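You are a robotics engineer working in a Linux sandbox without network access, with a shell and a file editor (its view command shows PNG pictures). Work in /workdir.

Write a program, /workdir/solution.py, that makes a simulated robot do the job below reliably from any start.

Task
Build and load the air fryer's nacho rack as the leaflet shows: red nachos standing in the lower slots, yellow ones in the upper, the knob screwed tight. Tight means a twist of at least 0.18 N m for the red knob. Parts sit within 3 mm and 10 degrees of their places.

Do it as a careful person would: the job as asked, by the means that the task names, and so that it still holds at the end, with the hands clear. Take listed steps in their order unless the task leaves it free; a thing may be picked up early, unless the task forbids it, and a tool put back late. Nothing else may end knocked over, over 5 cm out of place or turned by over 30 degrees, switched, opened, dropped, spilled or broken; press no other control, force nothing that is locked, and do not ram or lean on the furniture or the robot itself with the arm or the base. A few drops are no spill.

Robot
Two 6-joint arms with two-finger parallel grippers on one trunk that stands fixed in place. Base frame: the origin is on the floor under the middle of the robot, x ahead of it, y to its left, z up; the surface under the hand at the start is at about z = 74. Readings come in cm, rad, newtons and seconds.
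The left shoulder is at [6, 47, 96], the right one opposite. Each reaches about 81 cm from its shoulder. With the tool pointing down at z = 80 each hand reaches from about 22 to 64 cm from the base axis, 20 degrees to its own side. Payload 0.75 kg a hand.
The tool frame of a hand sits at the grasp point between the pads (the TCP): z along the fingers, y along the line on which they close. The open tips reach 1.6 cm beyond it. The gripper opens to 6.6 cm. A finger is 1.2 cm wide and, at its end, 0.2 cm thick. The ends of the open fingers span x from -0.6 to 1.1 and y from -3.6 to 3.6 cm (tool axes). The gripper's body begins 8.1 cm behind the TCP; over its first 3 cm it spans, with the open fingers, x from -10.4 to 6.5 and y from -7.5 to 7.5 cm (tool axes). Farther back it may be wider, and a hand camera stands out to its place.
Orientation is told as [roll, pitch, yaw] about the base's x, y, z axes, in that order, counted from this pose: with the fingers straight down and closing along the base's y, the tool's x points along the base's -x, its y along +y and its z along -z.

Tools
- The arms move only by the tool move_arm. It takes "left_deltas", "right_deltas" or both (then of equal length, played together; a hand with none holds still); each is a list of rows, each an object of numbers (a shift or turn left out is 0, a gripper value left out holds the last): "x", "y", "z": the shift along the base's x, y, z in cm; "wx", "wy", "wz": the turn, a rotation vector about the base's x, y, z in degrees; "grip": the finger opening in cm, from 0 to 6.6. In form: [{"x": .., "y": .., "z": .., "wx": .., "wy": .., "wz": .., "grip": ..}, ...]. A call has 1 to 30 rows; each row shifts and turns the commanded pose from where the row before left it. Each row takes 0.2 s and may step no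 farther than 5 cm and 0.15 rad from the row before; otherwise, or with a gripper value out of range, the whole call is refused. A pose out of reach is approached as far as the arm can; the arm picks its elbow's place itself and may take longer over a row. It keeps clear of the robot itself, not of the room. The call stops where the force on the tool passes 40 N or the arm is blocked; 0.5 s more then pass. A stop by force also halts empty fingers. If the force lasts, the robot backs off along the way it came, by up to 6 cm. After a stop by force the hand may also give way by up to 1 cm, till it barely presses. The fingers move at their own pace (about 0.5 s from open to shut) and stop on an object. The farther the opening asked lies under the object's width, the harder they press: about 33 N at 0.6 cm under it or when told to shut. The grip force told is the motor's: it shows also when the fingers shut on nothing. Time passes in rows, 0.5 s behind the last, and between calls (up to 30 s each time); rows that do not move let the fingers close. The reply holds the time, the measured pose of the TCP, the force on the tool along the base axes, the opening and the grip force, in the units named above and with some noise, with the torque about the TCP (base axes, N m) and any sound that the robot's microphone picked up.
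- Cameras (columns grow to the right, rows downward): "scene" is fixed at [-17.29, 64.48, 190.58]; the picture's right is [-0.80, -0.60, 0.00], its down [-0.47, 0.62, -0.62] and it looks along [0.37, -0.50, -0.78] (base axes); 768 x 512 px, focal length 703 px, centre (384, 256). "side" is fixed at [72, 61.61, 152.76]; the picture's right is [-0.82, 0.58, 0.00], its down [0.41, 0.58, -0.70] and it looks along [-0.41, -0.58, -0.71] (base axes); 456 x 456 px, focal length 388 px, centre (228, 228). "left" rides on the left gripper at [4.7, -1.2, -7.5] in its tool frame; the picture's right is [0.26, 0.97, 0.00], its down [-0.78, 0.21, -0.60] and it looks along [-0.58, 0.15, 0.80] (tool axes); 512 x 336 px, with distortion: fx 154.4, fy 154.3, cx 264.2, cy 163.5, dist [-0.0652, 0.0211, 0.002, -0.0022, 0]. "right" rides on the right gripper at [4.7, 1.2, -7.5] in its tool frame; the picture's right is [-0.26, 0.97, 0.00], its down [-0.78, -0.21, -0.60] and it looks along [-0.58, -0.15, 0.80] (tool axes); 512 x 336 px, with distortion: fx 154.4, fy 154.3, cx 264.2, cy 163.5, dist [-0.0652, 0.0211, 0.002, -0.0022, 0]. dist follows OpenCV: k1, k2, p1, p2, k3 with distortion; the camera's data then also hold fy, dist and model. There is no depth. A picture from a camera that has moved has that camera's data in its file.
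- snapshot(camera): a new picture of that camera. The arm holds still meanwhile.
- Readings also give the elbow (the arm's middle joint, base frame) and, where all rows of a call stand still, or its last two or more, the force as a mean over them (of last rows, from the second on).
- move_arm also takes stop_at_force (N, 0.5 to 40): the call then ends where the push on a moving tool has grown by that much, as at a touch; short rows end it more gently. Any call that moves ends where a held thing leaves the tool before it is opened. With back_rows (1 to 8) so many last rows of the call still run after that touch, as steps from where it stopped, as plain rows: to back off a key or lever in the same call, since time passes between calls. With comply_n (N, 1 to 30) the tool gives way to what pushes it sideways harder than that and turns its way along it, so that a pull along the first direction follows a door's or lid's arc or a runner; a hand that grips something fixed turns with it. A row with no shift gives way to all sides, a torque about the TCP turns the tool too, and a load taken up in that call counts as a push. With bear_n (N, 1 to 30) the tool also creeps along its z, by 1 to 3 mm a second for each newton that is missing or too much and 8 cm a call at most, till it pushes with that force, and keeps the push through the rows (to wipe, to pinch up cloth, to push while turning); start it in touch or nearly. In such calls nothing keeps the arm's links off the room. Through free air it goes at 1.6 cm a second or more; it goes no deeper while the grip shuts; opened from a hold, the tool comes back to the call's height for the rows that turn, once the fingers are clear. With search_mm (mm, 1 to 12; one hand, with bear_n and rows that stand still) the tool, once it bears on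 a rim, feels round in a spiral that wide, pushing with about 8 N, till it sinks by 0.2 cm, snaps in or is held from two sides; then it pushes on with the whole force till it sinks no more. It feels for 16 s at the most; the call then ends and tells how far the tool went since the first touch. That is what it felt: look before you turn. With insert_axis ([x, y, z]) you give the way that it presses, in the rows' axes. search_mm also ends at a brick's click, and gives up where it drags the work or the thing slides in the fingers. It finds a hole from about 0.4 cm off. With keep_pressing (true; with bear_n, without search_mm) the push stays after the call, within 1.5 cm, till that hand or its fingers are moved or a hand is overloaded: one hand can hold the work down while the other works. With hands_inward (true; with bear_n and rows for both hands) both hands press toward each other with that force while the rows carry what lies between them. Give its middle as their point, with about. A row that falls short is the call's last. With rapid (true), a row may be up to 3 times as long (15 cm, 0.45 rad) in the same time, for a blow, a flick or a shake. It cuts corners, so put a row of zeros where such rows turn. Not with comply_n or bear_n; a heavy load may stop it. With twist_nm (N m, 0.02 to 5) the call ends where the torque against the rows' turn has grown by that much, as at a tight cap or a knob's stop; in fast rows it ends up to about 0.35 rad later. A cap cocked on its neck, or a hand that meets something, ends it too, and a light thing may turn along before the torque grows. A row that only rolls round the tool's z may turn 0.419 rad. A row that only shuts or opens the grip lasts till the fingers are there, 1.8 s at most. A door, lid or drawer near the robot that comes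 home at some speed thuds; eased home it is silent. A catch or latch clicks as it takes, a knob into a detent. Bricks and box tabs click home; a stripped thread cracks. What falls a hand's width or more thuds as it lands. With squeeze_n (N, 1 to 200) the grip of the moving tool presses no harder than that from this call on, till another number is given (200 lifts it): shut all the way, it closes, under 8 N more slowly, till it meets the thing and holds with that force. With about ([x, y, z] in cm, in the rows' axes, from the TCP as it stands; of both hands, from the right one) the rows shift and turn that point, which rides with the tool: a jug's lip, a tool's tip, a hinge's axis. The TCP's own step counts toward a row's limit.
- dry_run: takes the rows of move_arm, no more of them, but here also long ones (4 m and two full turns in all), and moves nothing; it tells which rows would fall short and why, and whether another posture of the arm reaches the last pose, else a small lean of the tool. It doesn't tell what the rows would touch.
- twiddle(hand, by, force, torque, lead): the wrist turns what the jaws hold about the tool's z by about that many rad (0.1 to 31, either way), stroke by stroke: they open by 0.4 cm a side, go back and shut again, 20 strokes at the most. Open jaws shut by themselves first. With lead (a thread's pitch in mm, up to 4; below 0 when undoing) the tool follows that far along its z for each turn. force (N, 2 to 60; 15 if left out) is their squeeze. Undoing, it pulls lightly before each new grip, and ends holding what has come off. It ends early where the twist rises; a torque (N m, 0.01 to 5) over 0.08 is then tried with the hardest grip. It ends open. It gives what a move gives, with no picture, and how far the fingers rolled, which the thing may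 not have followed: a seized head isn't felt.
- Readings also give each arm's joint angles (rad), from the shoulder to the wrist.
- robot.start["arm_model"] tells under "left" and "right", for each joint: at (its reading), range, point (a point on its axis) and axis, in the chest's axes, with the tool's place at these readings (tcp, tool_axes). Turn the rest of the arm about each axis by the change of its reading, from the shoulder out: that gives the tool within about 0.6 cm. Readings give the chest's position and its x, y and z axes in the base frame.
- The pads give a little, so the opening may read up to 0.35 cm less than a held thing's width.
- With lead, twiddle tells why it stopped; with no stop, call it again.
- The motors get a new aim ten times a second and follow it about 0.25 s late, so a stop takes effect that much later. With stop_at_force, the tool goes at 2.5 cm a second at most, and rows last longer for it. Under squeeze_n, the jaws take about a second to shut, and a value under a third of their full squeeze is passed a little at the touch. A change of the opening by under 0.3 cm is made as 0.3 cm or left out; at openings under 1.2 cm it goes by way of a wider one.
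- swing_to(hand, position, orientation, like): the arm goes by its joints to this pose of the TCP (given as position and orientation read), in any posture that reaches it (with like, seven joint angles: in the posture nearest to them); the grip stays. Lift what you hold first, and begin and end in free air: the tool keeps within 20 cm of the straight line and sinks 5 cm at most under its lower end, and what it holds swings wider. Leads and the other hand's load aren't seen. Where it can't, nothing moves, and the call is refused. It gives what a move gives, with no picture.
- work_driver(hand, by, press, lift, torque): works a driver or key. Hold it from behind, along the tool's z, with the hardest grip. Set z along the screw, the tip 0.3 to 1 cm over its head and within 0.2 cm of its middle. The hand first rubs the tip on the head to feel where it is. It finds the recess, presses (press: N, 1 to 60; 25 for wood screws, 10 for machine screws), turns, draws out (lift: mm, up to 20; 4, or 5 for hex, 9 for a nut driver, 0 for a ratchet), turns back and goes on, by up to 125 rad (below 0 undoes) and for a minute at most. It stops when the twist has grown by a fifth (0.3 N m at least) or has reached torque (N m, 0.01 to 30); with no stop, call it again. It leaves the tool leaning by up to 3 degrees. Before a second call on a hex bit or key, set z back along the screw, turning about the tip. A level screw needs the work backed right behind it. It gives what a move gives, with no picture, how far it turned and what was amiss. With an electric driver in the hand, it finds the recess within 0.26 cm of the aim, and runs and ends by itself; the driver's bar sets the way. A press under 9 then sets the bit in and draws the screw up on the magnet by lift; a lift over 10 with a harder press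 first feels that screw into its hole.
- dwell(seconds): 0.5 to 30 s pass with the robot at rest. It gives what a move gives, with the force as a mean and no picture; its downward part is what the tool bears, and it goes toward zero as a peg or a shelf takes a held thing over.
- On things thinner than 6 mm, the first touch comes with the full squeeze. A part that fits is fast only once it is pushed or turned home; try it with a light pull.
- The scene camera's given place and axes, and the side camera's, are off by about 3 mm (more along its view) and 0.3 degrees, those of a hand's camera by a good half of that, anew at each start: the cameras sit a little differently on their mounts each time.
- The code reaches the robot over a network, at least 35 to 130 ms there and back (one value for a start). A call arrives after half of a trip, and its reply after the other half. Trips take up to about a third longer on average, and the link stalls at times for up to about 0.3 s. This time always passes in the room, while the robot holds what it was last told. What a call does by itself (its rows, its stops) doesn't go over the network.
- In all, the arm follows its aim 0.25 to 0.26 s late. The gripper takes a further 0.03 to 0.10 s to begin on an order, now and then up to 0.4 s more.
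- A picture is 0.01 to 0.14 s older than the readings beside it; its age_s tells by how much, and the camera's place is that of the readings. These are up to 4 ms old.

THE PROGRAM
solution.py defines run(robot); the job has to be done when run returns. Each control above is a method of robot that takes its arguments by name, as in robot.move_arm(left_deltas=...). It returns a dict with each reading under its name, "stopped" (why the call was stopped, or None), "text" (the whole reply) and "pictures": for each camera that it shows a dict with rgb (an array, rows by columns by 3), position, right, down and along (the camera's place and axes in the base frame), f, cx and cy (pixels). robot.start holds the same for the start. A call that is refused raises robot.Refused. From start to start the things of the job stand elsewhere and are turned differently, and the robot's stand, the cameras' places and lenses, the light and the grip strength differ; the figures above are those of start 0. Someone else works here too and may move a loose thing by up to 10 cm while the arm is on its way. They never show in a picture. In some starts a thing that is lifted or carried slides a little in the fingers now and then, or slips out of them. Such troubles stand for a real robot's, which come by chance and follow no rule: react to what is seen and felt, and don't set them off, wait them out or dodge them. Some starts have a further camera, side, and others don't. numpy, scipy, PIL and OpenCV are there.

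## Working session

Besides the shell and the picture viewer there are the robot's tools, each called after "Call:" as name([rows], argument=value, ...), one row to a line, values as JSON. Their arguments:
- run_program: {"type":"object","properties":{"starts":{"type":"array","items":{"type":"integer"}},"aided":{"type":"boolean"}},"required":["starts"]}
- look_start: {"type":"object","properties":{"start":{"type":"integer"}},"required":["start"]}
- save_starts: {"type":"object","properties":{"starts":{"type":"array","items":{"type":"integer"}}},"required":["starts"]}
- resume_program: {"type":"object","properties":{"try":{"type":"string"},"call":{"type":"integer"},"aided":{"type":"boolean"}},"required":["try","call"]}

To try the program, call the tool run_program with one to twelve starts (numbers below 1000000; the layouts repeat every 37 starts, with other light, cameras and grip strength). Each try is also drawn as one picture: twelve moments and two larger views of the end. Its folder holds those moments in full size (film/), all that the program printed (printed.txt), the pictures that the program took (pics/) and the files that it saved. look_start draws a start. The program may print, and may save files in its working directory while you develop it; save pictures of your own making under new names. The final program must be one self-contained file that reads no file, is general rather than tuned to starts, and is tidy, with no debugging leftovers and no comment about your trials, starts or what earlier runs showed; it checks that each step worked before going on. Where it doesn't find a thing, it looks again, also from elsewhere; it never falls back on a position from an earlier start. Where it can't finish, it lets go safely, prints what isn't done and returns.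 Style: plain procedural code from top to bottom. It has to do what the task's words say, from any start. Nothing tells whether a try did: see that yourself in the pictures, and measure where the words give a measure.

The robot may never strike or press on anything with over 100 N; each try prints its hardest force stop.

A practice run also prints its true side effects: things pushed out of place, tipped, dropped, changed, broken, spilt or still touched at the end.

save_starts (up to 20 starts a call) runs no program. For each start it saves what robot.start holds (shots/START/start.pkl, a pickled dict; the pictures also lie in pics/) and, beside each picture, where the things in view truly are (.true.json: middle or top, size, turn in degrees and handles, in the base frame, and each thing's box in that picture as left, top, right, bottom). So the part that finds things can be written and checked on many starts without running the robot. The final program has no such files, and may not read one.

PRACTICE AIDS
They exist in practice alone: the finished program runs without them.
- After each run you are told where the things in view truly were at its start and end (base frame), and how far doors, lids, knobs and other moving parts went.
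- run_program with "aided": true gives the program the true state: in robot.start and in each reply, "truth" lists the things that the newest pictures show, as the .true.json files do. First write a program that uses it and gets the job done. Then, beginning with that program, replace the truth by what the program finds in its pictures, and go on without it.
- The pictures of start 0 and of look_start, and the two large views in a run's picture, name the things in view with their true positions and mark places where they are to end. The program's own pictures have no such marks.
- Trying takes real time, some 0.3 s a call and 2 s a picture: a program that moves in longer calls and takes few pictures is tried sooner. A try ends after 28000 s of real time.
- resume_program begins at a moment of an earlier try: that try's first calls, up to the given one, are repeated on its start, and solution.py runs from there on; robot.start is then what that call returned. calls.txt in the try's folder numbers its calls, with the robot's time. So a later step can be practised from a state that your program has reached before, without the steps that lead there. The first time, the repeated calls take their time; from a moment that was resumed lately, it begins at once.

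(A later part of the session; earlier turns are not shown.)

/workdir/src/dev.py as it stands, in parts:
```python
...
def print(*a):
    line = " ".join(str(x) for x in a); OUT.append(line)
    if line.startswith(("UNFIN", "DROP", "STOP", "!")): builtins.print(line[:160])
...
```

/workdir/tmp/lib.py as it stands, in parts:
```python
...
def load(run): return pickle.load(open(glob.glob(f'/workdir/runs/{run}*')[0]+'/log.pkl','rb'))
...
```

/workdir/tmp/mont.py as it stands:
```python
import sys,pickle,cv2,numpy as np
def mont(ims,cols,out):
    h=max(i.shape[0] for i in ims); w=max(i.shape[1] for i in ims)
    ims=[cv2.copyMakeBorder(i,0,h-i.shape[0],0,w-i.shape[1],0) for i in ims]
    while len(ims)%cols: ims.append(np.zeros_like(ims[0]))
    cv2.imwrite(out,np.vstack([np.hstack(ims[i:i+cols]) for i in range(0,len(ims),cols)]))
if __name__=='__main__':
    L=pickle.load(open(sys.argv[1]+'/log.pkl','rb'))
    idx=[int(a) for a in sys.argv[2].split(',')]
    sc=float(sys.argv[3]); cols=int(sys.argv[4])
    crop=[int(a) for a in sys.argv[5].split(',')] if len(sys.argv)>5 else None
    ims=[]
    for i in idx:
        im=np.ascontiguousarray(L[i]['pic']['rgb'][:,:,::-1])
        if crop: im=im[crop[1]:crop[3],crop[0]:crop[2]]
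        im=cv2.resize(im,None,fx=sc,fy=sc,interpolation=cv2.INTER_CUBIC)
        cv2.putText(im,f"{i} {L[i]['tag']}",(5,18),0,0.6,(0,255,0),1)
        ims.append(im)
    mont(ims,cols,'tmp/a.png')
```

```bash
cd /workdir && cat src/d_find.py
```

```text
# ---------------------------------------------------------------- finding the things

def tube(radius, low, high, count=40):
    return np.r_[ring(radius, low, count), ring(radius, high, count)]


def box(length, width, low, high):
    return np.array([(a * length / 2, b * width / 2, z) for a in (-1, 1) for b in (-1, 1) for z in (low, high)])


def blue_paint(view):
    return view.rgb[..., 2]


def steel_paint(view):
    return -view.rgb[..., 0]


def wood_paint(view):
    return view.rgb[..., 2] - view.rgb[..., 0]


def red_paint(view):
    return 2 * view.rgb[..., 1] - view.rgb[..., 0] - view.rgb[..., 2]


def yellow_paint(view):
    return -red_paint(view)


PAINTS = {"black": blue_paint, "red": red_paint, "yellow": yellow_paint}
BOSS, SHOULDER, TIP = 0.75, 8.55, 10.1
POST_TIP = tube(0.3, SHOULDER, TIP, 16)

# z: the height at which its colour is sought; pinch and width: where and how thick it is gripped
PARTS = {
    "pan": dict(colour=DARK, radius=8.9, height=1.6, z=1.0, pinch=7.7, width=0.95, lean=56, reach=56.3, paint="black",
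                body=np.r_[ring(8.76, 0, 60), ring(8.9, 1.53, 60)]),
    "rack": dict(colour=GREY, radius=8.45, height=2.1, z=0.5, pinch=1.62, width=2.4, lean=34, reach=57.5),
    "riser": dict(colour=DARK, radius=1.35, height=3.57, z=2.2, pinch=2.5, width=2.66, lean=50, reach=REACH, paint="black",
                  body=tube(1.33, 0, 3.57, 24)),
    "knob": dict(colour=RED, radius=1.35, height=3.06, z=2.5, pinch=2.2, width=2.65, lean=48, reach=REACH, paint="red",
                 body=tube(1.4, 1.75, 3.06, 8) @ turn(z=22.5 * DEG)[:3, :3]),
}
BOARD = box(25.0, 7.17, 0, 1.17)
NACHO_HEIGHT = 4.5
NACHO = np.array([(x + 0.35 * np.cos(a), y, z + 0.35 * np.sin(a)) for x, z in ((-2.23, 0.35), (2.23, 0.35), (0, 4.15))
                  for a in np.arange(12) * np.pi / 6 for y in (-0.15, 0.15)])
NACHO_BACK = np.array([(side * 2.25 * t, 0, 4.4 - 3.6 * t) for side in (-1, 1) for t in np.linspace(0, 0.6, 6)])
STAND_SLOTS = [placed((k - 3.5) * 3.1, 0, 1.2, np.pi / 2) for k in range(8)]


def see_part(part, views, near, within):
    """A part that stands on the table within some distance of a place, or None."""
    best = 0.6, None
    spread = (1, 1, 0.05, 0.002, 0.002, 0.3 if part.name == "knob" else 1e-4)
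    for view in views:
        for middle in find_discs([view], part.colour, part.radius, job.table + part.z, near, within):
            if not between_stands(middle) or (part.name == "riser" and apart(middle, job.pan.pose[:3, 3]) < 8):
                continue
            away = 0.9 * heading(bearing(view.pose[:3, 3], middle))
            guess = shift(middle[0], middle[1], job.table)
            if part.name == "rack":
                guesses = [match_holes(view, guess, 1.2) @ turn(z=yaw) for yaw in (0, 22.5 * DEG)]
            elif part.name == "knob":
                guesses = [guess, guess @ turn(z=22.5 * DEG)]
            else:
                guesses = [shift(*k * away) @ guess for k in (0, -1, 1)]
            for guess in guesses:
                pose, share, count = (fit_rack(view, guess) if part.name == "rack" else
                                      fit([view], PAINTS[part.paint], [part.body], guess, spread))
                if VERBOSE: print('  see', part.name, six(pose), share, count) #DEV
                merit = share * min(1, count / (8 * part.radius)) - 0.004 * apart(middle, view.pose[:3, 3])
                if merit > best[0]:
                    best = merit, pose
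    return best[1]


def see_post(view, pan):
    """The pan's pose from the bright tip of its post, or None."""
    pose, share, count = fit([view], steel_paint, [POST_TIP], pan, (0.3, 0.3, 0.02, 1e-4, 1e-4, 1e-4), (5, 3, 2, 1.5))
    if VERBOSE: print('  post', six(pose), share, count) #DEV
    return pose if share > 0.45 and count > 8 else None


def square_up(view, rack):
    """The rack's pose, turned by an eighth if need be so that its axes lie as the square hole in its hub."""
    hole = box(0.95, 0.95, 2.09, 2.1)
    fits = [fit([view], rack_paint, [hole], rack @ turn(z=yaw), (0.05, 0.05, 0.02, 1e-4, 1e-4, 1e-4), (2, 1.5))[1]
            for yaw in (0, 45 * DEG)]
    if VERBOSE: print('  square', fits) #DEV
    return rack if fits[0] >= fits[1] else rack @ turn(z=45 * DEG)


def between_stands(point):
    return all(arm.stand is None or side_of(arm) * apply(inv(arm.stand), point)[1] < -3.5 for arm in job.arms)


def find_stand(views, near, within):
    """The rough pose of a nacho stand, its long axis pointing away from the robot, or None."""
    points, kinds = top_view(views, near, within + 15, job.table + 1.5)
    reds = cv2.blur((kinds == RED).astype(np.float32), (25, 25)) > 0.004
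    cells, best = grid((0, 0), 15, CELL, 0), (0.45, None)
    for yaw in np.arange(-88, 90, 4) * DEG:
        local = abs(apply(turn(z=-yaw), cells))
        score = stand_out(kinds, [WOOD, RED], np.maximum(local[..., 0] - 12.5, local[..., 1] - 3.7))
        score *= (apart(points.T, near).T <= within) * (0.7 + 0.3 * reds)
        if score.max() > best[0]:
            best = score.max(), placed(*points[np.unravel_index(score.argmax(), score.shape)][:2], job.table, yaw)
    return best[1]


def nacho_colour(view, pose):
    """'red' or 'yellow' for a nacho that stands at the pose, else None."""
    values = sample(view, red_paint(view), apply(pose, NACHO_BACK)[None])
    if np.isfinite(values).sum() < 4:
        return None
    value = np.nanmedian(values)
    if VERBOSE: print('  chroma', value) #DEV
    return "red" if value < -22 else "yellow" if value > 14 else None


def floor_plan(views, near):
    """For each cell of the table: how far it is from the table's edge, and from things that are no parts of the job."""
    points, kinds = top_view(views, near, 70, job.table)
    blue = cv2.morphologyEx((kinds == BLUE).astype(np.uint8), cv2.MORPH_OPEN, np.ones((3, 3)))
    _, parts, stats, _ = cv2.connectedComponentsWithStats(blue)
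    large = np.isin(parts, 1 + np.flatnonzero(stats[1:, cv2.CC_STAT_AREA] > 0.1 * stats[1:, cv2.CC_STAT_AREA].max()))
    table = np.zeros_like(blue)
    cv2.fillConvexPoly(table, cv2.convexHull(cv2.findNonZero(large.astype(np.uint8))), 1)
    taken = (table > 0) & (blue == 0)
    for x, y, radius, top in obstacles():
        taken &= apart(points.T, (x, y)).T > radius + 2.5
    taken = cv2.morphologyEx(taken.astype(np.uint8), cv2.MORPH_OPEN, np.ones((7, 7)))
    edge, room, depth = (CELL * cv2.distanceTransform(m, cv2.DIST_L2, cv2.DIST_MASK_PRECISE)
                         for m in (table, 1 - taken, taken))
    return SimpleNamespace(points=points, edge=edge, room=room - depth)


def obstacles(without=()):
    """The parts of the job as upright cylinders: x, y, radius and the height of the top."""
    found = []
    for part in job.parts:
        if part.pose is not None and not any(part is other for other in without):
            found.append((*part.pose[:2, 3], part.radius, job.table + part.height))
            if part is job.pan:
                found.append((*part.pose[:2, 3], 1.5, job.table + max(TIP, part.height)))
    for arm in job.arms:
        if arm.stand is not None and not any(arm is other for other in without):
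            found += [(*(arm.stand @ slot)[:2, 3], 3.8, job.table + 5.7) for slot in STAND_SLOTS]
    return found


def side_of(arm):
    return np.sign(arm.shoulder[1])


def park(arm):
    """Raise the hand and take it back to its own side."""
    home = tool_at(arm.shoulder + 30 * heading(-10 * DEG * side_of(arm)) + (0, 0, job.table + 24 - arm.shoulder[2]), 0)
    if apart(where(arm)[:3, 3], home[:3, 3]) > 3:
        travel(arm, home)


def travel(arm, pose, clear=15.0, **options):
    """Go up, across at a safe height over the table, and down to the pose."""
    if job.busy is not arm:
        other, job.busy = job.busy, None
        if other is not None:
            park(other)
        job.busy = arm
    stops = []
    for end in (where(arm), pose):
        high = shift(z=max(job.table + clear - end[2, 3], 0)) @ end
        while not reaches(arm, high) and high[2, 3] > end[2, 3] + 0.1:
            high = shift(*-0.3 * heading(bearing(arm.shoulder, high[:3, 3]))) @ high
        stops.append(high)
    return glide(arm, *stops, pose, **options)


def look_over(arm, middle, aside=0.0):
    """Pictures from high up that together show the table round a point."""
    views = []
    for ahead in (-15, 2, 19):
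        travel(arm, vantage(arm, np.r_[middle[0] + ahead, middle[1] + aside, job.table], 36, 0.0))
        views.append(look(arm))
    return views


def locate(arm, part):
    """Look for a part where it was last seen, then farther round."""
    last = part.pose[:3, 3]
    for distance, within in ((15 + part.radius, 12), (32, 16), (None, 45)):
        if distance is None:
            views = look_over(arm, last, 8 * side_of(arm))
        else:
            travel(arm, vantage(arm, last + (0, 0, part.z), distance + 6 * (part.radius < 2)), rest=1)
            views = [look(arm)]
        pose = see_part(part, views, last, within)
        if pose is not None:
            part.pose = placed(*pose[:3, 3], yaw_of(part.pose)) if part is job.pan else pose
            return
    raise Unfinished("the %s was not found" % part.name)


def agree_on_pan(middle):
    """Turn each arm's frame about its shoulder till both arms see the pan in the same place."""
    seen = [see_part(job.pan, arm.views, middle, 40) for arm in job.arms]
    if any(pose is None for pose in seen):
        return
    levers = [np.cross((0, 0, 1), pose[:3, 3] - arm.shoulder)[:2] for arm, pose in zip(job.arms, seen)]
    angles = np.linalg.solve(np.c_[levers[0], -levers[1]], seen[1][:2, 3] - seen[0][:2, 3])
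    print('agree', angles * 1000) #DEV
    if abs(angles).max() < 0.04:
        for arm, angle in zip(job.arms, angles):
            swing = shift(*arm.shoulder) @ turn(z=angle) @ shift(*-arm.shoulder)
            arm.offsets[0] += angle
            for thing in arm.views + [arm.rack]:
                thing.pose = swing @ thing.pose


def survey():
    """Calibrate both arms on their racks, find all the parts and map the table."""
    for arm in job.arms:
        home = arm.shoulder + 45 * heading(-33 * DEG * side_of(arm))
        seen = [make_view(arm, job.robot.start["pictures"][arm.side])]
        for aside in (0, -10, 10, None):
            places = find_discs(seen, GREY, 8.4, job.table + 0.5, home, 24)
            arm.rack.pose = calibrate(arm, shift(*places[0])) if places else None
            if arm.rack.pose is not None or aside is None:
                break
            seen = look_over(arm, home, aside)
        need(arm.rack.pose is not None, "the %s rack was not found" % arm.side)
        arm.views = look_over(arm, arm.rack.pose[:3, 3])
    middle = (job.arms[0].rack.pose[:3, 3] + job.arms[1].rack.pose[:3, 3]) / 2
    agree_on_pan(middle)
    for aside in (-12, 12, None):
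        views = job.arms[0].views + job.arms[1].views
        for arm in job.arms:
            if arm.stand is None:
                arm.stand = find_stand(arm.views, arm.rack.pose[:3, 3] + (5, 18 * side_of(arm), 0), 22)
        for part in job.parts:
            if part.pose is None and (part is job.pan or job.pan.pose is not None):
                part.pose = see_part(part, views, middle, 45)
        found = all(part.pose is not None for part in job.parts) and all(arm.stand is not None for arm in job.arms)
        if found or aside is None:
            break
        for arm in job.arms:
            arm.views = look_over(arm, arm.rack.pose[:3, 3] + (4, 0, 0), aside * side_of(arm))
    need(found, "not all parts were found")
    job.floor = floor_plan(views, middle)
    for arm in job.arms: arm.views = None #DEV


def begin(robot):
    job.robot, job.table, job.busy = robot, 74.0, None
    job.arms = [new_arm(side, robot.start) for side in ("left", "right")]
    job.parts = [SimpleNamespace(name=name, pose=None, **PARTS[name]) for name in ("pan", "riser", "knob", "rack", "rack")]
    job.pan, job.riser, job.knob = job.parts[:3]
    for arm, rack in zip(job.arms, job.parts[3:]):
        arm.rack, arm.stand = rack, None
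    take(robot.start)
```

```bash
cd /workdir && cat src/e_hand.py src/f_stack.py tmp/e3.py tmp/lib.py; ls runs | tail -5; ls runs/022*
```

```text
# ---------------------------------------------------------------- gripping and carrying

PINCH = 1.0
HOUSING = np.r_[[(x, y, -8.1) for x in np.linspace(-10.4, 6.5, 8) for y in np.linspace(-7.5, 7.5, 7)],
                [(x, y, z) for x, z in ((6.5, -6.2), (4.0, -7.0)) for y in (-3, 0, 3)]]


def pinch_at(point, yaw, lean):
    """The tool's pose that has the point between the fingers' ends."""
    return tool_at(point, yaw, lean) @ shift(z=-PINCH)


def comfortable(arm, pose, reach=REACH):
    q = inverse(arm, pose)
    return reaches(arm, pose, reach) and 0.38 < q[4] < 2.1 and abs(q[3]) < 1.85 and abs(q[5]) < 2.9


def at_cells(field, points):
    """The values that a map of the table has under the points."""
    cells = np.rint((points - job.floor.points[0, 0]) / CELL).astype(int).clip(0, len(field) - 1)
    return field[cells[..., 0], cells[..., 1]]


def clearance(pose, opening, without):
    """How near the hand comes to the table and to the things on it."""
    fingers = np.concatenate([(FINGER + (0, opening / 2, 0)) * (1, side, 1) for side in (-1, 1)])
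    points, things = apply(pose, np.r_[fingers, HOUSING]), np.array(obstacles(without))
    beside = np.linalg.norm(points[:, None, :2] - things[:, :2], axis=2) - things[:, 2]
    foreign = at_cells(job.floor.room, points) + 0.3 * (points[:, 2] - job.table)
    return min(np.maximum(beside, points[:, None, 2] - things[:, 3]).min(), foreign.min(),
               points[len(fingers):, 2].min() - job.table)


def grip_costs(arm, part, foot, lean, yaws, rise):
    """For each yaw, how awkward it is to hold the part with its foot at a place and to raise it from there."""
    point, costs = np.add(foot, (0, 0, part.pinch)), np.full(len(yaws), np.inf)
    for k, yaw in enumerate(yaws):
        pose = pinch_at(point, yaw, lean)
        if comfortable(arm, pose, part.reach) and comfortable(arm, shift(z=rise) @ pose, part.reach):
            costs[k] = (2 * abs(wrap(yaw - bearing(arm.shoulder, point)))
                        + 25 * max(0.0, 1.2 - clearance(pose, part.width + 2, [part])))
    return costs


def plan_grip(arm, part, foot, rise, twist=None):
    """The cheapest way to take a part and set it down with its foot at a place: cost, grip there, grip here.

    twist, if given, is the turn that the part must get, up to quarter turns.
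    """
    yaws, best = np.arange(0, 360, 10) * DEG, (np.inf, None, None)
    for lean in np.arange(0, part.lean + 1, 2) * DEG:
        if lean / DEG > best[0]:
            break
        costs = (grip_costs(arm, part, part.pose[:3, 3], lean, yaws, min(rise, 4))[:, None]
                 + grip_costs(arm, part, foot, lean, yaws + (twist or 0.0), rise) + lean / DEG)
        if twist is not None:
            costs[np.subtract.outer(range(36), range(36)) % 9 != 0] = np.inf
        i, j = np.unravel_index(costs.argmin(), costs.shape)
        if costs[i, j] < best[0]:
            best = (costs[i, j], pinch_at(part.pose[:3, 3] + (0, 0, part.pinch), yaws[i], lean),
                    pinch_at(np.add(foot, (0, 0, part.pinch)), yaws[j] + (twist or 0.0), lean))
    return best


def refit(part, view, pose, spread):
    """A part's pose near the given one, or None."""
    pose, share, count = (fit_rack(view, pose, spread) if part.name == "rack" else
                          fit([view], PAINTS[part.paint], [part.body], pose, spread))
    if VERBOSE: print('  refit', part.name, six(pose), round(share, 2), count) #DEV
    return pose if share > 0.45 and count > 10 else None


def look_closely(arm, part, grasp):
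    """Look at a part from just above its grip. Returns whether it is still there."""
    open_to(arm, part.width + 2)
    travel(arm, grasp @ shift(z=-3.2), rest=1)
    view = look(arm)
    seen = refit(part, view, part.pose, (1, 1, 0.03, 0.001, 0.001, 1e-4 if part.name in ("pan", "riser") else 0.1))
    if seen is None:
        return False
    if part is job.pan:
        tip = see_post(view, seen)
        seen = seen if tip is None or apart(tip[:3, 3], seen[:3, 3]) > 0.3 else tip
    part.pose = square_up(view, seen) if part.name == "rack" else seen
    return True


def take_part(arm, part, grasp):
    """Grip a part that the hand is above. Returns its pose in the hand, or None."""
    grasp = shift(*part.pose[:3, 3] + (0, 0, part.pinch) - apply(grasp, (0, 0, PINCH))) @ grasp
    glide(arm, shift(z=1.1) @ grasp, speed=8.0)
    lower(arm, grasp, 0.6)
    held = inv(where(arm)) @ part.pose
    held[1, 3] = 0.0
    if shut_on(arm, part.width):
        if VERBOSE: print('  took', part.name, arm.opening, err(arm, grasp)) #DEV
        return held
    let_go(arm, part.width)
    return None


def let_go(arm, width):
    """Open the fingers and draw them back."""
    open_to(arm, min(width + 1.6, WIDE))
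    glide(arm, shift(z=2) @ where(arm) @ shift(z=-2.5), speed=10.0)


def set_down(arm, part, held, end):
    """Put a held part on the table and let go."""
    travel(arm, shift(z=1.5) @ end, 12.0, speed=12.0)
    lower(arm, shift(z=-0.15) @ end, 0.6, 0.4)
    pose = where(arm) @ held
    part.pose = placed(*pose[:2, 3], job.table, yaw_of(pose))
    let_go(arm, part.width)


def carry(arm, part, spot):
    """Move a small part to a free spot on the table."""
    for _ in range(4):
        locate(arm, part)
        cost, grasp, end = plan_grip(arm, part, spot, 5.0)
        need(cost < np.inf, "the %s is out of reach" % part.name)
        held = take_part(arm, part, grasp) if look_closely(arm, part, grasp) else None
        if held is not None:
            try:
                return set_down(arm, part, held, end)
            except Dropped:
                part.pose = shift(*where(arm)[:2, 3], job.table)
    raise Unfinished("the %s could not be moved" % part.name)


# ---------------------------------------------------------------- making room

def free_cells(radius, without):
    """The table's cells, and at each the gap that a disc there leaves to the other parts."""
    points = job.floor.points
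    gaps = [apart(points.T, thing).T - thing[2] for thing in obstacles(without)]
    return points, np.min(gaps + [job.floor.room], 0) - radius


def pan_route(main):
    """Straight legs along which the pan slides to where both arms reach it, the main arm straight from above."""
    small = [part for part in (job.riser, job.knob) if part.pose is not None]
    points, gaps = free_cells(job.pan.radius, [job.pan] + small)
    gaps = np.minimum(gaps, job.floor.edge - 5.7)
    cost = 0.4 * np.maximum(10 - job.floor.edge, 0) + 0.6 * np.maximum(3 - gaps, 0)
    for arm in job.arms:
        distance = apart(points.T, arm.shoulder).T
        cost += 3 * np.maximum(distance - 55.0, 0) if arm is main else np.maximum(distance - 59, 0)
    for part in small:
        cost += 1.5 * (apart(points.T, part.pose[:3, 3]).T < 12)
    route, ends = [job.pan.pose[:3, 3]], points[gaps > 0.8]
    for _ in range(3):
        ways = route[-1] + (ends - route[-1]) * np.linspace(0, 1, 30)[:, None, None]
        open_way = at_cells(gaps, ways).min(0) >= min(0.8, at_cells(gaps, route[-1]) - 0.2)
        gains = np.where(open_way, at_cells(cost, route[-1]) - at_cells(cost, ends), 0) - 0.02 * apart(ends.T, route[-1])
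        if len(ends) == 0 or gains.max() < 1.5:
            break
        route.append(ends[gains.argmax()])
    return route


def side_spot(arm, part, way):
    """A free place for a small part, well within the arm's reach and away from the pan's way."""
    points, gaps = free_cells(part.radius, [part])
    distance = apart(points.T, arm.shoulder).T
    cost = (4 * np.maximum(4 - gaps, 0) + 4 * np.maximum(3.5 - job.floor.edge, 0) + 2 * np.maximum(distance - 53, 0)
            + 2 * np.maximum(28 - distance, 0) + 0.1 * apart(points.T, part.pose[:3, 3]).T
            + 2 * np.maximum(17 - np.min([apart(points.T, point).T for point in way], 0), 0))
    for other in job.arms:
        cost += 100 * (side_of(other) * apply(inv(other.stand), points)[..., 1] > -7)
    return points[np.unravel_index(cost.argmin(), cost.shape)]


def nearer_arm(pose):
    return min(job.arms, key=lambda arm: apart(arm.shoulder, pose[:3, 3]))


def slide_pan(spot):
    """Slide the pan by its post, straight to a spot: it is too heavy to lift."""
    arm = min(job.arms, key=lambda arm: plan_grip(arm, job.pan, spot, 0.0)[0])
    expected = job.pan.pose[:3, 3]
    locate(arm, job.pan)
    cost, grasp, end = plan_grip(arm, job.pan, spot, 0.0)
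    need(cost < np.inf, "the pan is out of reach")
    if apart(expected, job.pan.pose[:3, 3]) > 2 or not look_closely(arm, job.pan, grasp):
        return
    held = take_part(arm, job.pan, grasp)
    if held is not None:
        print('slide', arm.side, six(grasp @ DOWN), six(end @ DOWN)) #DEV
        try:
            glide(arm, shift(z=where(arm)[2, 3] - end[2, 3]) @ end, speed=7.0, rest=1)
        except Dropped:
            pass
        if VERBOSE: print('  slid', err(arm, end), arm.force, arm.opening) #DEV
        pose = where(arm) @ held
        job.pan.pose = placed(*pose[:2, 3], job.table, yaw_of(pose))
        let_go(arm, job.pan.width)


def bring_pan(main):
    """Move the pan to where the arms reach it, and the small parts out of its way."""
    for _ in range(6):
        route = pan_route(main)
        print('pan route', np.array(route)[:, :2].round(1).tolist(), np.array([apart(a.shoulder, route[-1]) for a in job.arms]), main.side) #DEV
        if len(route) == 1:
            return
        way = np.concatenate([np.linspace(a, b, 12) for a, b in zip(route, route[1:])])
        for part in (job.knob, job.riser):
            if part.pose is not None and apart(way[2:].T, part.pose[:3, 3]).min() < 11.5:
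                arm = nearer_arm(part.pose)
                carry(arm, part, side_spot(arm, part, way))
        slide_pan(route[1])


# ---------------------------------------------------------------- stacking on the post

def about_post(angle, pose):
    post = job.pan.pose[:3, 3]
    return shift(*post) @ turn(z=angle) @ shift(*-post) @ pose


def feel_post(arm):
    """Find how the square post is turned, from its width between the jaws in several directions."""
    for _ in range(3):
        locate(arm, job.pan)
        grasp = plan_grip(arm, job.pan, job.pan.pose[:3, 3], 0.0)[1]
        need(grasp is not None, "the pan is out of reach")
        if not look_closely(arm, job.pan, grasp) or take_part(arm, job.pan, grasp) is None:
            continue
        grasp, widths = where(arm), [(yaw_of(where(arm)), arm.opening)]
        for angle in [a for a in np.array([22, -22, 44, -44]) * DEG if comfortable(arm, about_post(a, grasp))][:2]:
            open_to(arm, 2.4)
            glide(arm, about_post(angle, grasp))
            shut_on(arm, job.pan.width)
            widths.append((yaw_of(where(arm)), arm.opening))
        open_to(arm, job.pan.width + 2)
        yaws, felt = np.transpose(widths)
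        turns = np.arange(90) * DEG
        off = turns[:, None] - yaws
        misfit = ((0.8 * (abs(np.cos(off)) + abs(np.sin(off))) - 0.05 - felt) ** 2).sum(1)
        print('feel', yaws / DEG, felt, misfit.argmin(), misfit.min() ** 0.5) #DEV
        job.pan.pose = placed(*job.pan.pose[:3, 3], turns[misfit.argmin()])
        glide(arm, shift(z=4) @ where(arm))
        if misfit.min() < 0.1 ** 2 and look_closely(arm, job.pan, grasp):
            return
    raise Unfinished("the pan's post was not found")


def in_hand(arm, part, held):
    """Look at a held part, since it may have slid in the fingers."""
    view = look(arm)
    seen = refit(part, view, view.tool @ held, (0.3, 0.3, 0.3, 0.05, 0.05, 0.1 if part.name != "riser" else 1e-4))
    if VERBOSE and seen is not None: print('  in hand', six(inv(view.tool @ held) @ seen)) #DEV
    return held if seen is None else inv(view.tool) @ seen


def slide_on(arm, seated, seat):
    """Lower a held part over the post till the tool is at its seated pose. Returns whether it got there."""
    for height, step in ((TIP + 0.15, 0.5), (SHOULDER + 0.15, 0.4), (SHOULDER - 1.0, 0.3), (seat - 0.15, 0.9)):
        goal = shift(z=height - seat) @ seated
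        for radius in (0.15, 0.25, 0.35, None):
            if lower(arm, goal, step) < 0.35:
                break
            print('wiggle', DEV.n, height, radius, err(arm, goal)) #DEV
            if radius is None:
                return False
            wiggle(arm, radius, 0.4 * radius)
    return True


def try_on_post(arm, part, seat):
    """Take a part and slide it down the post, till its foot is at the given height. Returns whether it got there."""
    locate(arm, part)
    foot, rise = job.pan.pose[:3, 3] + (0, 0, seat), TIP + 2.0 - seat
    grasp = plan_grip(arm, part, foot, rise)[1]
    need(grasp is not None, "the %s is out of reach" % part.name)
    if not look_closely(arm, part, grasp):
        return False
    twist = yaw_of(job.pan.pose) - yaw_of(part.pose) if part.name == "rack" else None
    cost, grasp, end = plan_grip(arm, part, foot, rise, twist)
    print('put', part.name, arm.side, round(cost, 1), six(grasp @ DOWN), six(end @ DOWN)) #DEV
    held = take_part(arm, part, grasp)
    if held is None:
        return False
    grasp = where(arm)
    travel(arm, shift(z=rise) @ end, rest=1, speed=14.0)
    held = in_hand(arm, part, held)
    yaw = yaw_of(where(arm) @ held)
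    if twist is not None:
        yaw += wrap(yaw_of(job.pan.pose) - yaw, 90 * DEG)
    if slide_on(arm, placed(*foot, yaw) @ inv(held), seat):
        let_go(arm, part.width)
        return True
    glide(arm, shift(z=rise) @ end, speed=5.0)
    set_down(arm, part, held, grasp)
    return False


def put_on_post(arm, part, seat):
    for _ in range(4):
        if seat == BOSS:
            feel_post(arm)
        else:
            see_stack(arm)
        try:
            if try_on_post(arm, part, seat):
                part.pose, job.pan.height = None, seat + part.height
                return
        except Dropped:
            part.pose = shift(*where(arm)[:2, 3], job.table)
    raise Unfinished("the %s did not go on the post" % part.name)


def see_stack(arm):
    """Find the topmost rack on the post."""
    travel(arm, vantage(arm, job.pan.pose[:3, 3] + (0, 0, BOSS), 20), 14.0, rest=1)
    view = look(arm)
    pose, share, count = fit_rack(view, match_holes(view, job.pan.pose @ shift(z=BOSS), 1.2), (1, 1, 0.1, 0.02, 0.02, 0.3))
    print('stack', six(pose), share, count, six(job.pan.pose)) #DEV
    job.pan.pose = placed(*pose[:2, 3], job.table, yaw_of(job.pan.pose))
    job.tier = pose


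def experiment(robot):
    global VERBOSE
    begin(robot); survey(); mark('survey')
    main = job.main = nearer_arm(job.knob.pose)
    VERBOSE = True
    bring_pan(main); mark('pan')
    put_on_post(main, main.rack, BOSS); mark('rack')
    put_on_post(nearer_arm(job.riser.pose), job.riser, BOSS + 2.1); mark('riser')
    see_stack(main)
import sys,glob,pickle,json; sys.path.insert(0,'/workdir/tmp')
for _f in sorted(glob.glob('/workdir/src/[a-z]_*.py')): exec(compile(open(_f).read(),_f,'exec'))
from mont import mont
np.set_printoptions(precision=2,suppress=True,linewidth=160)
job.table=74.0; VERBOSE=False
def load(run): return pickle.load(open(glob.glob(f'/workdir/runs/{run}*')[0]+'/log.pkl','rb'))
def V(d):
    vars(job).update(pickle.loads(d['job'])); return make_view([a for a in job.arms if a.side==d['cam']][0],d['pic'])
def six(p): return np.r_[p[:3, 3], turn_of(turn(z=-yaw_of(p)) @ p)[:2] / DEG, yaw_of(p) / DEG]
def draw(view,bodies=(),S=2,box=None,text='',pts=None,gain=1.0,col=(0,255,0)):
    x0,y0,x1,y1=box if box is not None else (0,0,view.rgb.shape[1],view.rgb.shape[0])
    M=np.float32([[S,0,(.5-x0)*S-.5],[0,S,(.5-y0)*S-.5]])
    im=cv2.warpAffine(np.clip(view.rgb[...,::-1]*gain,0,255).astype(np.uint8),M,(int((x1-x0)*S),int((y1-y0)*S)),flags=cv2.INTER_CUBIC)
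    P=[outline(view,b,2.0)[0] for b in bodies]+([np.asarray(pts)] if pts is not None else [])
    for p in P:
        for q in (project(view,p)-(x0,y0)+.5)*S-.5:
            if abs(q).max()<5000: cv2.circle(im,(int(round(q[0])),int(round(q[1]))),1 if S>3 else 0,col,-1)
    cv2.putText(im,text,(3,12),0,.45,(0,255,255)); return im
def around(view,p,w,h=None):
    u=project(view,np.asarray(p,float)); h=h or w; return (int(u[0]-w),int(u[1]-h),int(u[0]-w)+2*w,int(u[1]-h)+2*h)
def show(ims,cols): mont(list(ims),cols,'/workdir/tmp/a.png')
def start_arms(s):
    st=pickle.load(open(f'/workdir/shots/{s}/start.pkl','rb')); job.arms=[new_arm(h,st) for h in ('left','right')]; take(st); return st
def fitdims(views,paint,make,x0,widths=(6,4,3,2,1.5,1.5)):
    x=np.array(x0,float); ims=[np.where(v.clear,gaussian_filter(paint(v),.6),np.nan) for v in views]
    for w in widths:
        E=[find_edges(v,im,make(x),w) for v,im in zip(views,ims)]
        def res(x):
            o=[]
            for v,(P,px,n,_) in zip(views,E):
                if not len(px): continue
                best=np.full(len(px),1e9)
                for b in make(x):
                    C=project(v,outline(v,b,0.5)[0]).astype(np.float32)
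                    d=np.array([cv2.pointPolygonTest(C,(float(a),float(c)),True) for a,c in px]); best=np.where(abs(d)<abs(best),d,best)
                o.append(best)
            return np.concatenate(o)
        r=least_squares(res,x,loss='cauchy',f_scale=w/4,diff_step=None,x_scale=1,jac=lambda x:np.array([(res(x+e*.01)-res(x-e*.01))/.02 for e in np.eye(len(x))]).T,max_nfev=8); x=r.x
    return x,np.median(abs(r.fun))
PAL=np.array([(0,0,0),(255,130,40),(60,140,200),(0,0,255),(70,70,70),(220,220,220)],np.uint8)
def topim(views,mid,half=50,z=75,S=2): return cv2.resize(PAL[top_view(views,mid,half,z)[1][::-1,::-1]],None,fx=S,fy=S,interpolation=0)
018_start0
019_start0
020_start0
021_start0
022_start0
calls.txt
drives.pkl
film
film.png
log.pkl
marks.pkl
mov.pkl
out.txt
pics
printed.txt
solution.py
```

```bash
cd /workdir && cat runs/022_start0/out.txt | tail -90; ls runs/022_start0/film runs/022_start0/pics | head -70; cat runs/022_start0/printed.txt | tail -30
```

```text
  lower 70 0.43 [-0.6 -1.3 -1.7 -0.5  0.4  0.1] [ -6.9 -10.2   2.9] 2.96
  took pan 1.07 [-0.9 -0.8 -1.8 -0.3  0.5  0.1]
feel [60.09 82.59 37.59] [1.07 0.88 0.99] 5 0.06925283846701975
  refit pan [34.86  0.04 73.89 -0.01 -0.    5.  ] 0.73 101
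  post [34.84  0.1  73.89 -0.01 -0.    5.  ] 0.55 11
  see rack [ 46.46 -23.82  74.03   0.    -0.    -6.83] 0.9825783972125436 282
  see rack [ 46.52 -23.66  74.     0.     0.    15.4 ] 0.24749163879598662 74
  refit rack [ 46.39 -23.83  74.05  -0.01  -0.    -6.83] 0.87 216
  square [np.float64(0.65), np.float64(0.1)]
put rack right 31.7 [ 46.39 -23.83  76.67   0.     0.    30.  ] [34.84  0.1  77.26  0.    0.   41.83]
  lower 88 0.15 [ 1.4  1.8  9.1  0.5  0.1 -0.3] [-5.7 -4.6  4.6] 4.37
  lower 89 0.18 [-0.4 -0.5  6.5 -0.1  0.1  0. ] [3. 1. 3.] 4.37
  lower 90 0.6 [-0.7 -0.3  0.5 -0.2  0.2  0.1] [1.4 1.1 4.2] 4.37
  took rack 2.34 [-0.7 -0.2 -0.  -0.2  0.1 -0. ]
  refit rack [35.12 -0.05 85.58  0.15 -0.5   5.4 ] 0.67 177
  in hand [ 0.08  0.03  0.06  0.23 -0.39  0.39]
  lower 94 0.15 [ 0.7 -0.  12.4 -0.2  0.   0.1] [-11.6 -20.1  -2.9] 2.34
  lower 95 0.68 [-0.6 -0.2  4.3 -0.2 -0.1  0.1] [3.4 5.2 2.1] 2.34
  lower 96 0.43 [-0.2  0.6  2.3  0.2 -0.2  0. ] [3.1 3.4 2.5] 2.34
  lower 97 0.23 [ 0.3 -0.1  0.  -0.1 -0.1 -0.1] [-3.6 -4.3  0.2] 2.34
  lower 98 0.4 [-0.7  0.3  9.3 -0.2  0.4  0. ] [1.5 3.9 2.5] 2.34
  lower 99 0.58 [ 0.6 -0.5  3.9  0.1  0.2 -0. ] [2.1 3.8 2.6] 2.34
  lower 100 0.39 [ 0.5 -0.   2.1  0.1 -0.   0.1] [1.8 3.3 3. ] 2.34
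  lower 101 0.21 [ 0.   0.2  1.2  0.1 -0.2  0.2] [2.  2.1 3.2] 2.34
  lower 102 0.12 [-1.2 -0.3 -2.  -0.3  0.2 -0.1] [-10.1 -15.9  -1.5] 2.34
  lower 103 0.3 [-0.7  0.4  7.2  0.1  0.  -0.1] [-0.4  1.5  5.1] 2.34
  lower 104 0.3 [-0.6  0.5  4.8  0.1  0.  -0.1] [-0.1  3.5  3.4] 2.34
  lower 105 0.3 [-0.2  0.5  0.8 -0.   0.1  0.3] [-1.2  2.2  3.7] 2.34
  lower 106 0.2 [-0.2  0.4 -0.9 -0.  -0.1  0.2] [0.  3.2 3.7] 2.34
  lower 107 0.9 [-0.5  0.3 60.8  0.1 -0.1 -0.2] [0.5 2.2 2.8] 2.34
  lower 108 0.9 [-0.1  0.1 52.   0.2  0.3  0.1] [-0.7  3.9  3.1] 2.34
  lower 109 0.9 [-0.2  0.3 42.9 -0.  -0.1 -0. ] [-0.6  3.5  3.7] 2.34
  lower 110 0.9 [-0.1  0.2 34.2  0.2 -0.3 -0. ] [0.4 3.3 3.4] 2.34
  lower 111 0.9 [ 0.1  0.4 25.7  0.1 -0.   0.3] [-4.7 -2.9  2.3] 2.34
  lower 112 0.9 [ 0.6 -0.2 16.6 -0.  -0.1 -0.2] [-0.9  3.4  3.1] 2.34
  lower 113 0.9 [ 0.6 -0.6  7.5  0.  -0.1 -0.3] [2.  5.4 3. ] 2.34
  lower 114 0.75 [0.5 0.1 6.9 0.1 0.  0.2] [-13.9 -21.1  10.4] 2.34
wiggle 114 0.6 0.15 [0.5 0.1 6.9 0.1 0.  0.2]
  lower 116 0.15 [ 1.4  0.8  6.3  0.2 -0.3 -0. ] [ 3.1  4.2 11.5] 2.34
  lower 117 0.15 [ 1.1  0.4  6.3  0.2 -0.2  0.4] [ 9.6 16.6 13.7] 2.34
  lower 118 0.63 [ 1.2  0.5  6.2  0.3 -0.2  0.4] [ 4.5  6.8 18.6] 2.34
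wiggle 118 0.6 0.25 [ 1.2  0.5  6.2  0.3 -0.2  0.4]
  lower 120 0.31 [ 0.7 -0.2  3.   0.1  0.   0.3] [ -9.7 -17.2  14.3] 2.34
  lower 121 0.3 [ 1.1  0.9  2.7 -0.  -0.4  0.3] [-11.2 -17.7  19.3] 2.34
  lower 122 0.21 [ 1.5  0.8  0.4  0.4 -0.3  0.1] [-2.1 -4.5 16.9] 2.37
  lower 123 0.04 [ 1.5  0.8  0.4  0.2 -0.1 -0. ] [ -6.4 -12.9  15.8] 2.34
  lower 124 0.16 [ 1.5  0.7  0.5  0.2 -0.1 -0. ] [ 5.3  4.4 18.3] 2.34
  lower 125 0.14 [ 1.5  0.6  0.4  0.4 -0.3 -0. ] [11.2 13.7 19. ] 2.34
  lower 126 0.04 [ 1.1  0.1  0.3  0.3 -0.2 -0.3] [ 0.6 -3.6 14.1] 2.34
  lower 127 0.03 [ 1.1  0.1  0.2 -0.2  0.2 -0.2] [ 1.5 -3.4 12.8] 2.34
  lower 128 0.41 [ 1.1  0.   0.1  0.3 -0.1 -0. ] [11.8 13.1 22.6] 2.34
MARK rack 130 t 189.4
stack [35.48  0.05 74.6   0.17 -0.5  23.15] 0.14615384615384616 38 [34.84  0.1  73.89 -0.01 -0.    5.  ]
  see riser [34.3  12.38 74.   -0.   -0.    0.  ] 0.6363636363636364 7
  see riser [33.86 11.6  74.   -0.   -0.    0.  ] 0.5 6
  see riser [34.51 12.7  74.   -0.   -0.    0.  ] 0.6363636363636364 7
  see riser [32.53  8.75 74.   -0.   -0.   -0.  ] 0.2727272727272727 3
  see riser [32.17  8.16 74.   -0.   -0.    0.  ] 0.2727272727272727 3
  see riser [33.45 10.08 74.   -0.   -0.   -0.  ] 0.5714285714285714 4
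  see riser [35.82 14.84 74.    0.    0.    0.  ] 0.7 7
  see riser [35.6  14.45 74.    0.    0.   -0.  ] 0.6363636363636364 7
  see riser [36.58 15.97 74.    0.    0.   -0.  ] 0.4 4
  see riser [20.35 15.61 74.   -0.   -0.   -0.  ] 0.03571428571428571 1
  see riser [19.89 14.24 74.    0.    0.   -0.  ] 0.12121212121212122 4
  see riser [20.68 16.45 74.   -0.   -0.   -0.  ] 0.125 3
  see riser [20.06 11.2  74.    0.   -0.   -0.  ] 0.11904761904761904 5
  see riser [20.02 10.44 74.    0.    0.    0.  ] 0.125 5
  see riser [20.24 11.99 74.    0.   -0.   -0.  ] 0.06818181818181818 3
  see riser [48.19  5.78 74.    0.    0.    0.  ] 0.3333333333333333 1
  see riser [47.49  5.16 74.    0.    0.    0.  ] 0.14285714285714285 1
  see riser [48.8   6.77 74.    0.    0.   -0.  ] 0.6666666666666666 2
  see riser [28.13  3.29 74.   -0.   -0.    0.  ] 0.04081632653061224 2
  see riser [27.51  2.39 74.   -0.   -0.   -0.  ] 0.061224489795918366 3
  see riser [28.25  4.28 74.   -0.    0.   -0.  ] 0.05660377358490566 3
  see riser [49.51 17.85 74.    0.    0.    0.  ] 0.12121212121212122 4
  see riser [49.22 17.36 74.    0.    0.    0.  ] 0.24242424242424243 8
  see riser [50.07 19.65 74.   -0.   -0.    0.  ] 0.2647058823529412 9
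  see riser [64.55  5.27 74.   -0.   -0.    0.  ] 0.125 1
  see riser [64.    4.56 74.   -0.   -0.   -0.  ] 0.2 2
  see riser [65.03  6.03 74.   -0.   -0.   -0.  ] 0.14285714285714285 1
  see riser [59.22 -2.66 74.    0.   -0.   -0.  ] 0.2222222222222222 4
  see riser [58.14 -2.73 74.   -0.   -0.   -0.  ] 0.22727272727272727 5
  see riser [60.12 -0.69 74.   -0.    0.   -0.  ] 0.2 3
  see riser [54.89 -2.64 74.    0.   -0.   -0.  ] 0.07692307692307693 2
  see riser [54.35 -3.26 74.   -0.   -0.   -0.  ] 0.19230769230769232 5
  see riser [55.36 -1.44 74.   -0.    0.   -0.  ] 0.15384615384615385 4
  see riser [48.71 -3.37 74.   -0.    0.   -0.  ] 0.1 3
  see riser [48.46 -4.21 74.    0.   -0.    0.  ] 0.1 3
  see riser [48.4  -2.74 74.   -0.   -0.    0.  ] 0.12903225806451613 4
UNFINISHED the riser was not found
runs/022_start0/film:
00_0s.png
01_17s.png
02_33s.png
03_51s.png
04_62s.png
05_84s.png
06_97s.png
07_114s.png
08_131s.png
09_154s.png
10_175s.png
11_207s.png

runs/022_start0/pics:
000_left.json
000_left.png
000_right.json
000_right.png
000_scene.json
000_scene.png
000_side.json
000_side.png
002_left.json
002_left.png
005_left.json
005_left.png
007_left.json
007_left.png
010_left.json
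010_left.png
013_left.json
013_left.png
015_left.json
015_left.png
018_left.json
018_left.png
020_left.json
020_left.png
023_left.json
023_left.png
025_left.json
025_left.png
028_left.json
028_left.png
030_left.json
030_left.png
034_right.json
034_right.png
037_right.json
037_right.png
039_right.json
039_right.png
042_right.json
042_right.png
045_right.json
045_right.png
047_right.json
047_right.png
050_right.json
050_right.png
052_right.json
052_right.png
055_right.json
055_right.png
057_right.json
057_right.png
060_right.json
060_right.png
062_right.json
UNFINISHED the riser was not found
```

View /workdir/runs/022_start0/film.png

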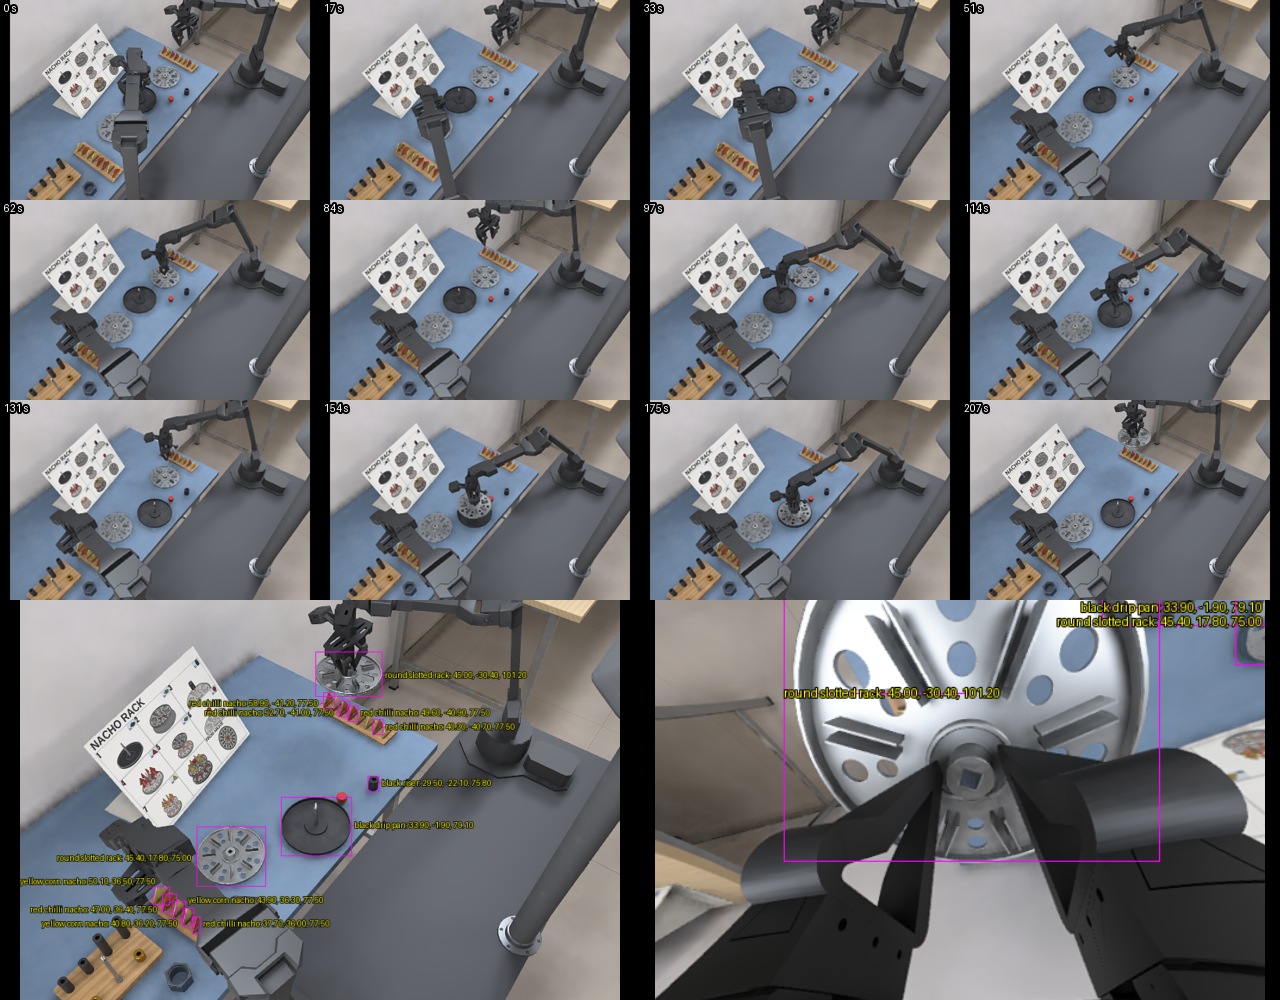

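```bash
cd /workdir && ls shots/0 shots/0/pics; python3 -c "
import json
d=json.load(open('shots/0/pics/000_scene.true.json'))
print(type(d), d.keys() if isinstance(d,dict) else len(d))
T=d['things'] if isinstance(d,dict) else d
for t in T[:8]: print(t)
"; sed -n 1,70p runs/022_start0/out.txt | grep -v lower
```

```text
shots/0:
pics
start.pkl

shots/0/pics:
000_left.json
000_left.png
000_left.true.json
000_right.json
000_right.png
000_right.true.json
000_scene.json
000_scene.png
000_scene.true.json
000_side.json
000_side.png
000_side.true.json
<class 'dict'> dict_keys(['time_s', 'things'])
{'name': 'black drip pan', 'centre': [47.0, -3.0, 79.1], 'size': [18.0, 18.0, 10.1], 'yaw': -90.0, 'tilt': 0, 'foot_top_z': [74.0, 84.1], 'box': [289, 222, 375, 289]}
{'name': 'round slotted rack', 'centre': [45.4, 17.8, 75.0], 'size': [17.0, 16.9, 2.1], 'yaw': -90.0, 'tilt': 0, 'foot_top_z': [74.0, 76.1], 'box': [226, 290, 280, 365]}
{'name': 'round slotted rack', 'centre': [46.2, -24.8, 75.0], 'size': [17.0, 16.9, 2.1], 'yaw': 82.0, 'tilt': 0, 'foot_top_z': [74.0, 76.1], 'box': [359, 169, 435, 227]}
{'name': 'black riser', 'centre': [29.5, -22.1, 75.8], 'size': [2.7, 2.7, 3.6], 'yaw': -97.0, 'tilt': 0, 'foot_top_z': [74.0, 77.6], 'box': [445, 225, 459, 245]}
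{'name': 'red chilli nacho', 'centre': [28.4, 35.7, 77.5], 'size': [5.2, 0.3, 4.5], 'yaw': -88.0, 'tilt': 0, 'foot_top_z': [75.2, 79.7], 'box': [261, 432, 281, 456]}
{'name': 'red chilli nacho', 'centre': [34.6, 35.9, 77.5], 'size': [5.2, 0.3, 4.5], 'yaw': -88.0, 'tilt': 0, 'foot_top_z': [75.2, 79.7], 'box': [234, 413, 254, 436]}
{'name': 'red chilli nacho', 'centre': [37.7, 36.0, 77.5], 'size': [5.2, 0.3, 4.5], 'yaw': -88.0, 'tilt': 0, 'foot_top_z': [75.2, 79.7], 'box': [220, 403, 241, 427]}
{'name': 'red chilli nacho', 'centre': [47.0, 36.4, 77.5], 'size': [5.2, 0.3, 4.5], 'yaw': -88.0, 'tilt': 0, 'foot_top_z': [75.2, 79.7], 'box': [182, 376, 203, 399]}
agree [-5.35 17.25]
MARK survey 49 t 86.1
pan route [[46.7, -2.1], [33.9, 0.3]] [54.41 54.9 ] right
  see pan [46.61 -2.03 74.02  0.02 -0.05  0.  ] 0.7682119205298014 116
  see pan [46.61 -2.03 74.02  0.02 -0.05  0.  ] 0.7960526315789473 121
  see pan [46.69 -2.01 73.97  0.03 -0.01  0.  ] 0.7086092715231788 107
  refit pan [46.8  -1.98 74.    0.    0.01  0.  ] 0.65 81
  post [46.56 -1.96 74.    0.    0.01  0.  ] 0.7 14
  took pan 1.09 [-0.3  0.1 -0.  -0.2  0.   0.2]
slide right [ 46.46  -2.21  82.69  -0.   -14.    50.  ] [ 33.75   0.07  82.67  -0.   -14.    60.  ]
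  slid [ 5.6 -4.  -0.7 -0.3 -0.3 -1. ] [12.1 15.1 -6.4] 1.07
pan route [[34.5, -0.2]] [55.1  54.84] right
MARK pan 62 t 105.3
  see pan [34.69  0.08 73.94 -0.02  0.   -0.  ] 0.7596899224806202 98
  see pan [34.58 -0.1  73.98  0.01 -0.01  0.  ] 0.6461538461538462 84
  see pan [34.69  0.08 73.94 -0.02  0.   -0.  ] 0.7674418604651163 99
  refit pan [34.76  0.07 73.91 -0.    0.    8.84] 0.7 92
  post [34.59  0.01 73.91 -0.    0.    8.84] 0.6 12
  took pan 1.07 [-0.9 -0.8 -1.8 -0.3  0.5  0.1]
feel [60.09 82.59 37.59] [1.07 0.88 0.99] 5 0.06925283846701975
  refit pan [34.86  0.04 73.89 -0.01 -0.    5.  ] 0.73 101
  post [34.84  0.1  73.89 -0.01 -0.    5.  ] 0.55 11
  see rack [ 46.46 -23.82  74.03   0.    -0.    -6.83] 0.9825783972125436 282
  see rack [ 46.52 -23.66  74.     0.     0.    15.4 ] 0.24749163879598662 74
  refit rack [ 46.39 -23.83  74.05  -0.01  -0.    -6.83] 0.87 216
  square [np.float64(0.65), np.float64(0.1)]
put rack right 31.7 [ 46.39 -23.83  76.67   0.     0.    30.  ] [34.84  0.1  77.26  0.    0.   41.83]
  took rack 2.34 [-0.7 -0.2 -0.  -0.2  0.1 -0. ]
  refit rack [35.12 -0.05 85.58  0.15 -0.5   5.4 ] 0.67 177
  in hand [ 0.08  0.03  0.06  0.23 -0.39  0.39]
wiggle 114 0.6 0.15 [0.5 0.1 6.9 0.1 0.  0.2]
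wiggle 118 0.6 0.25 [ 1.2  0.5  6.2  0.3 -0.2  0.4]
```

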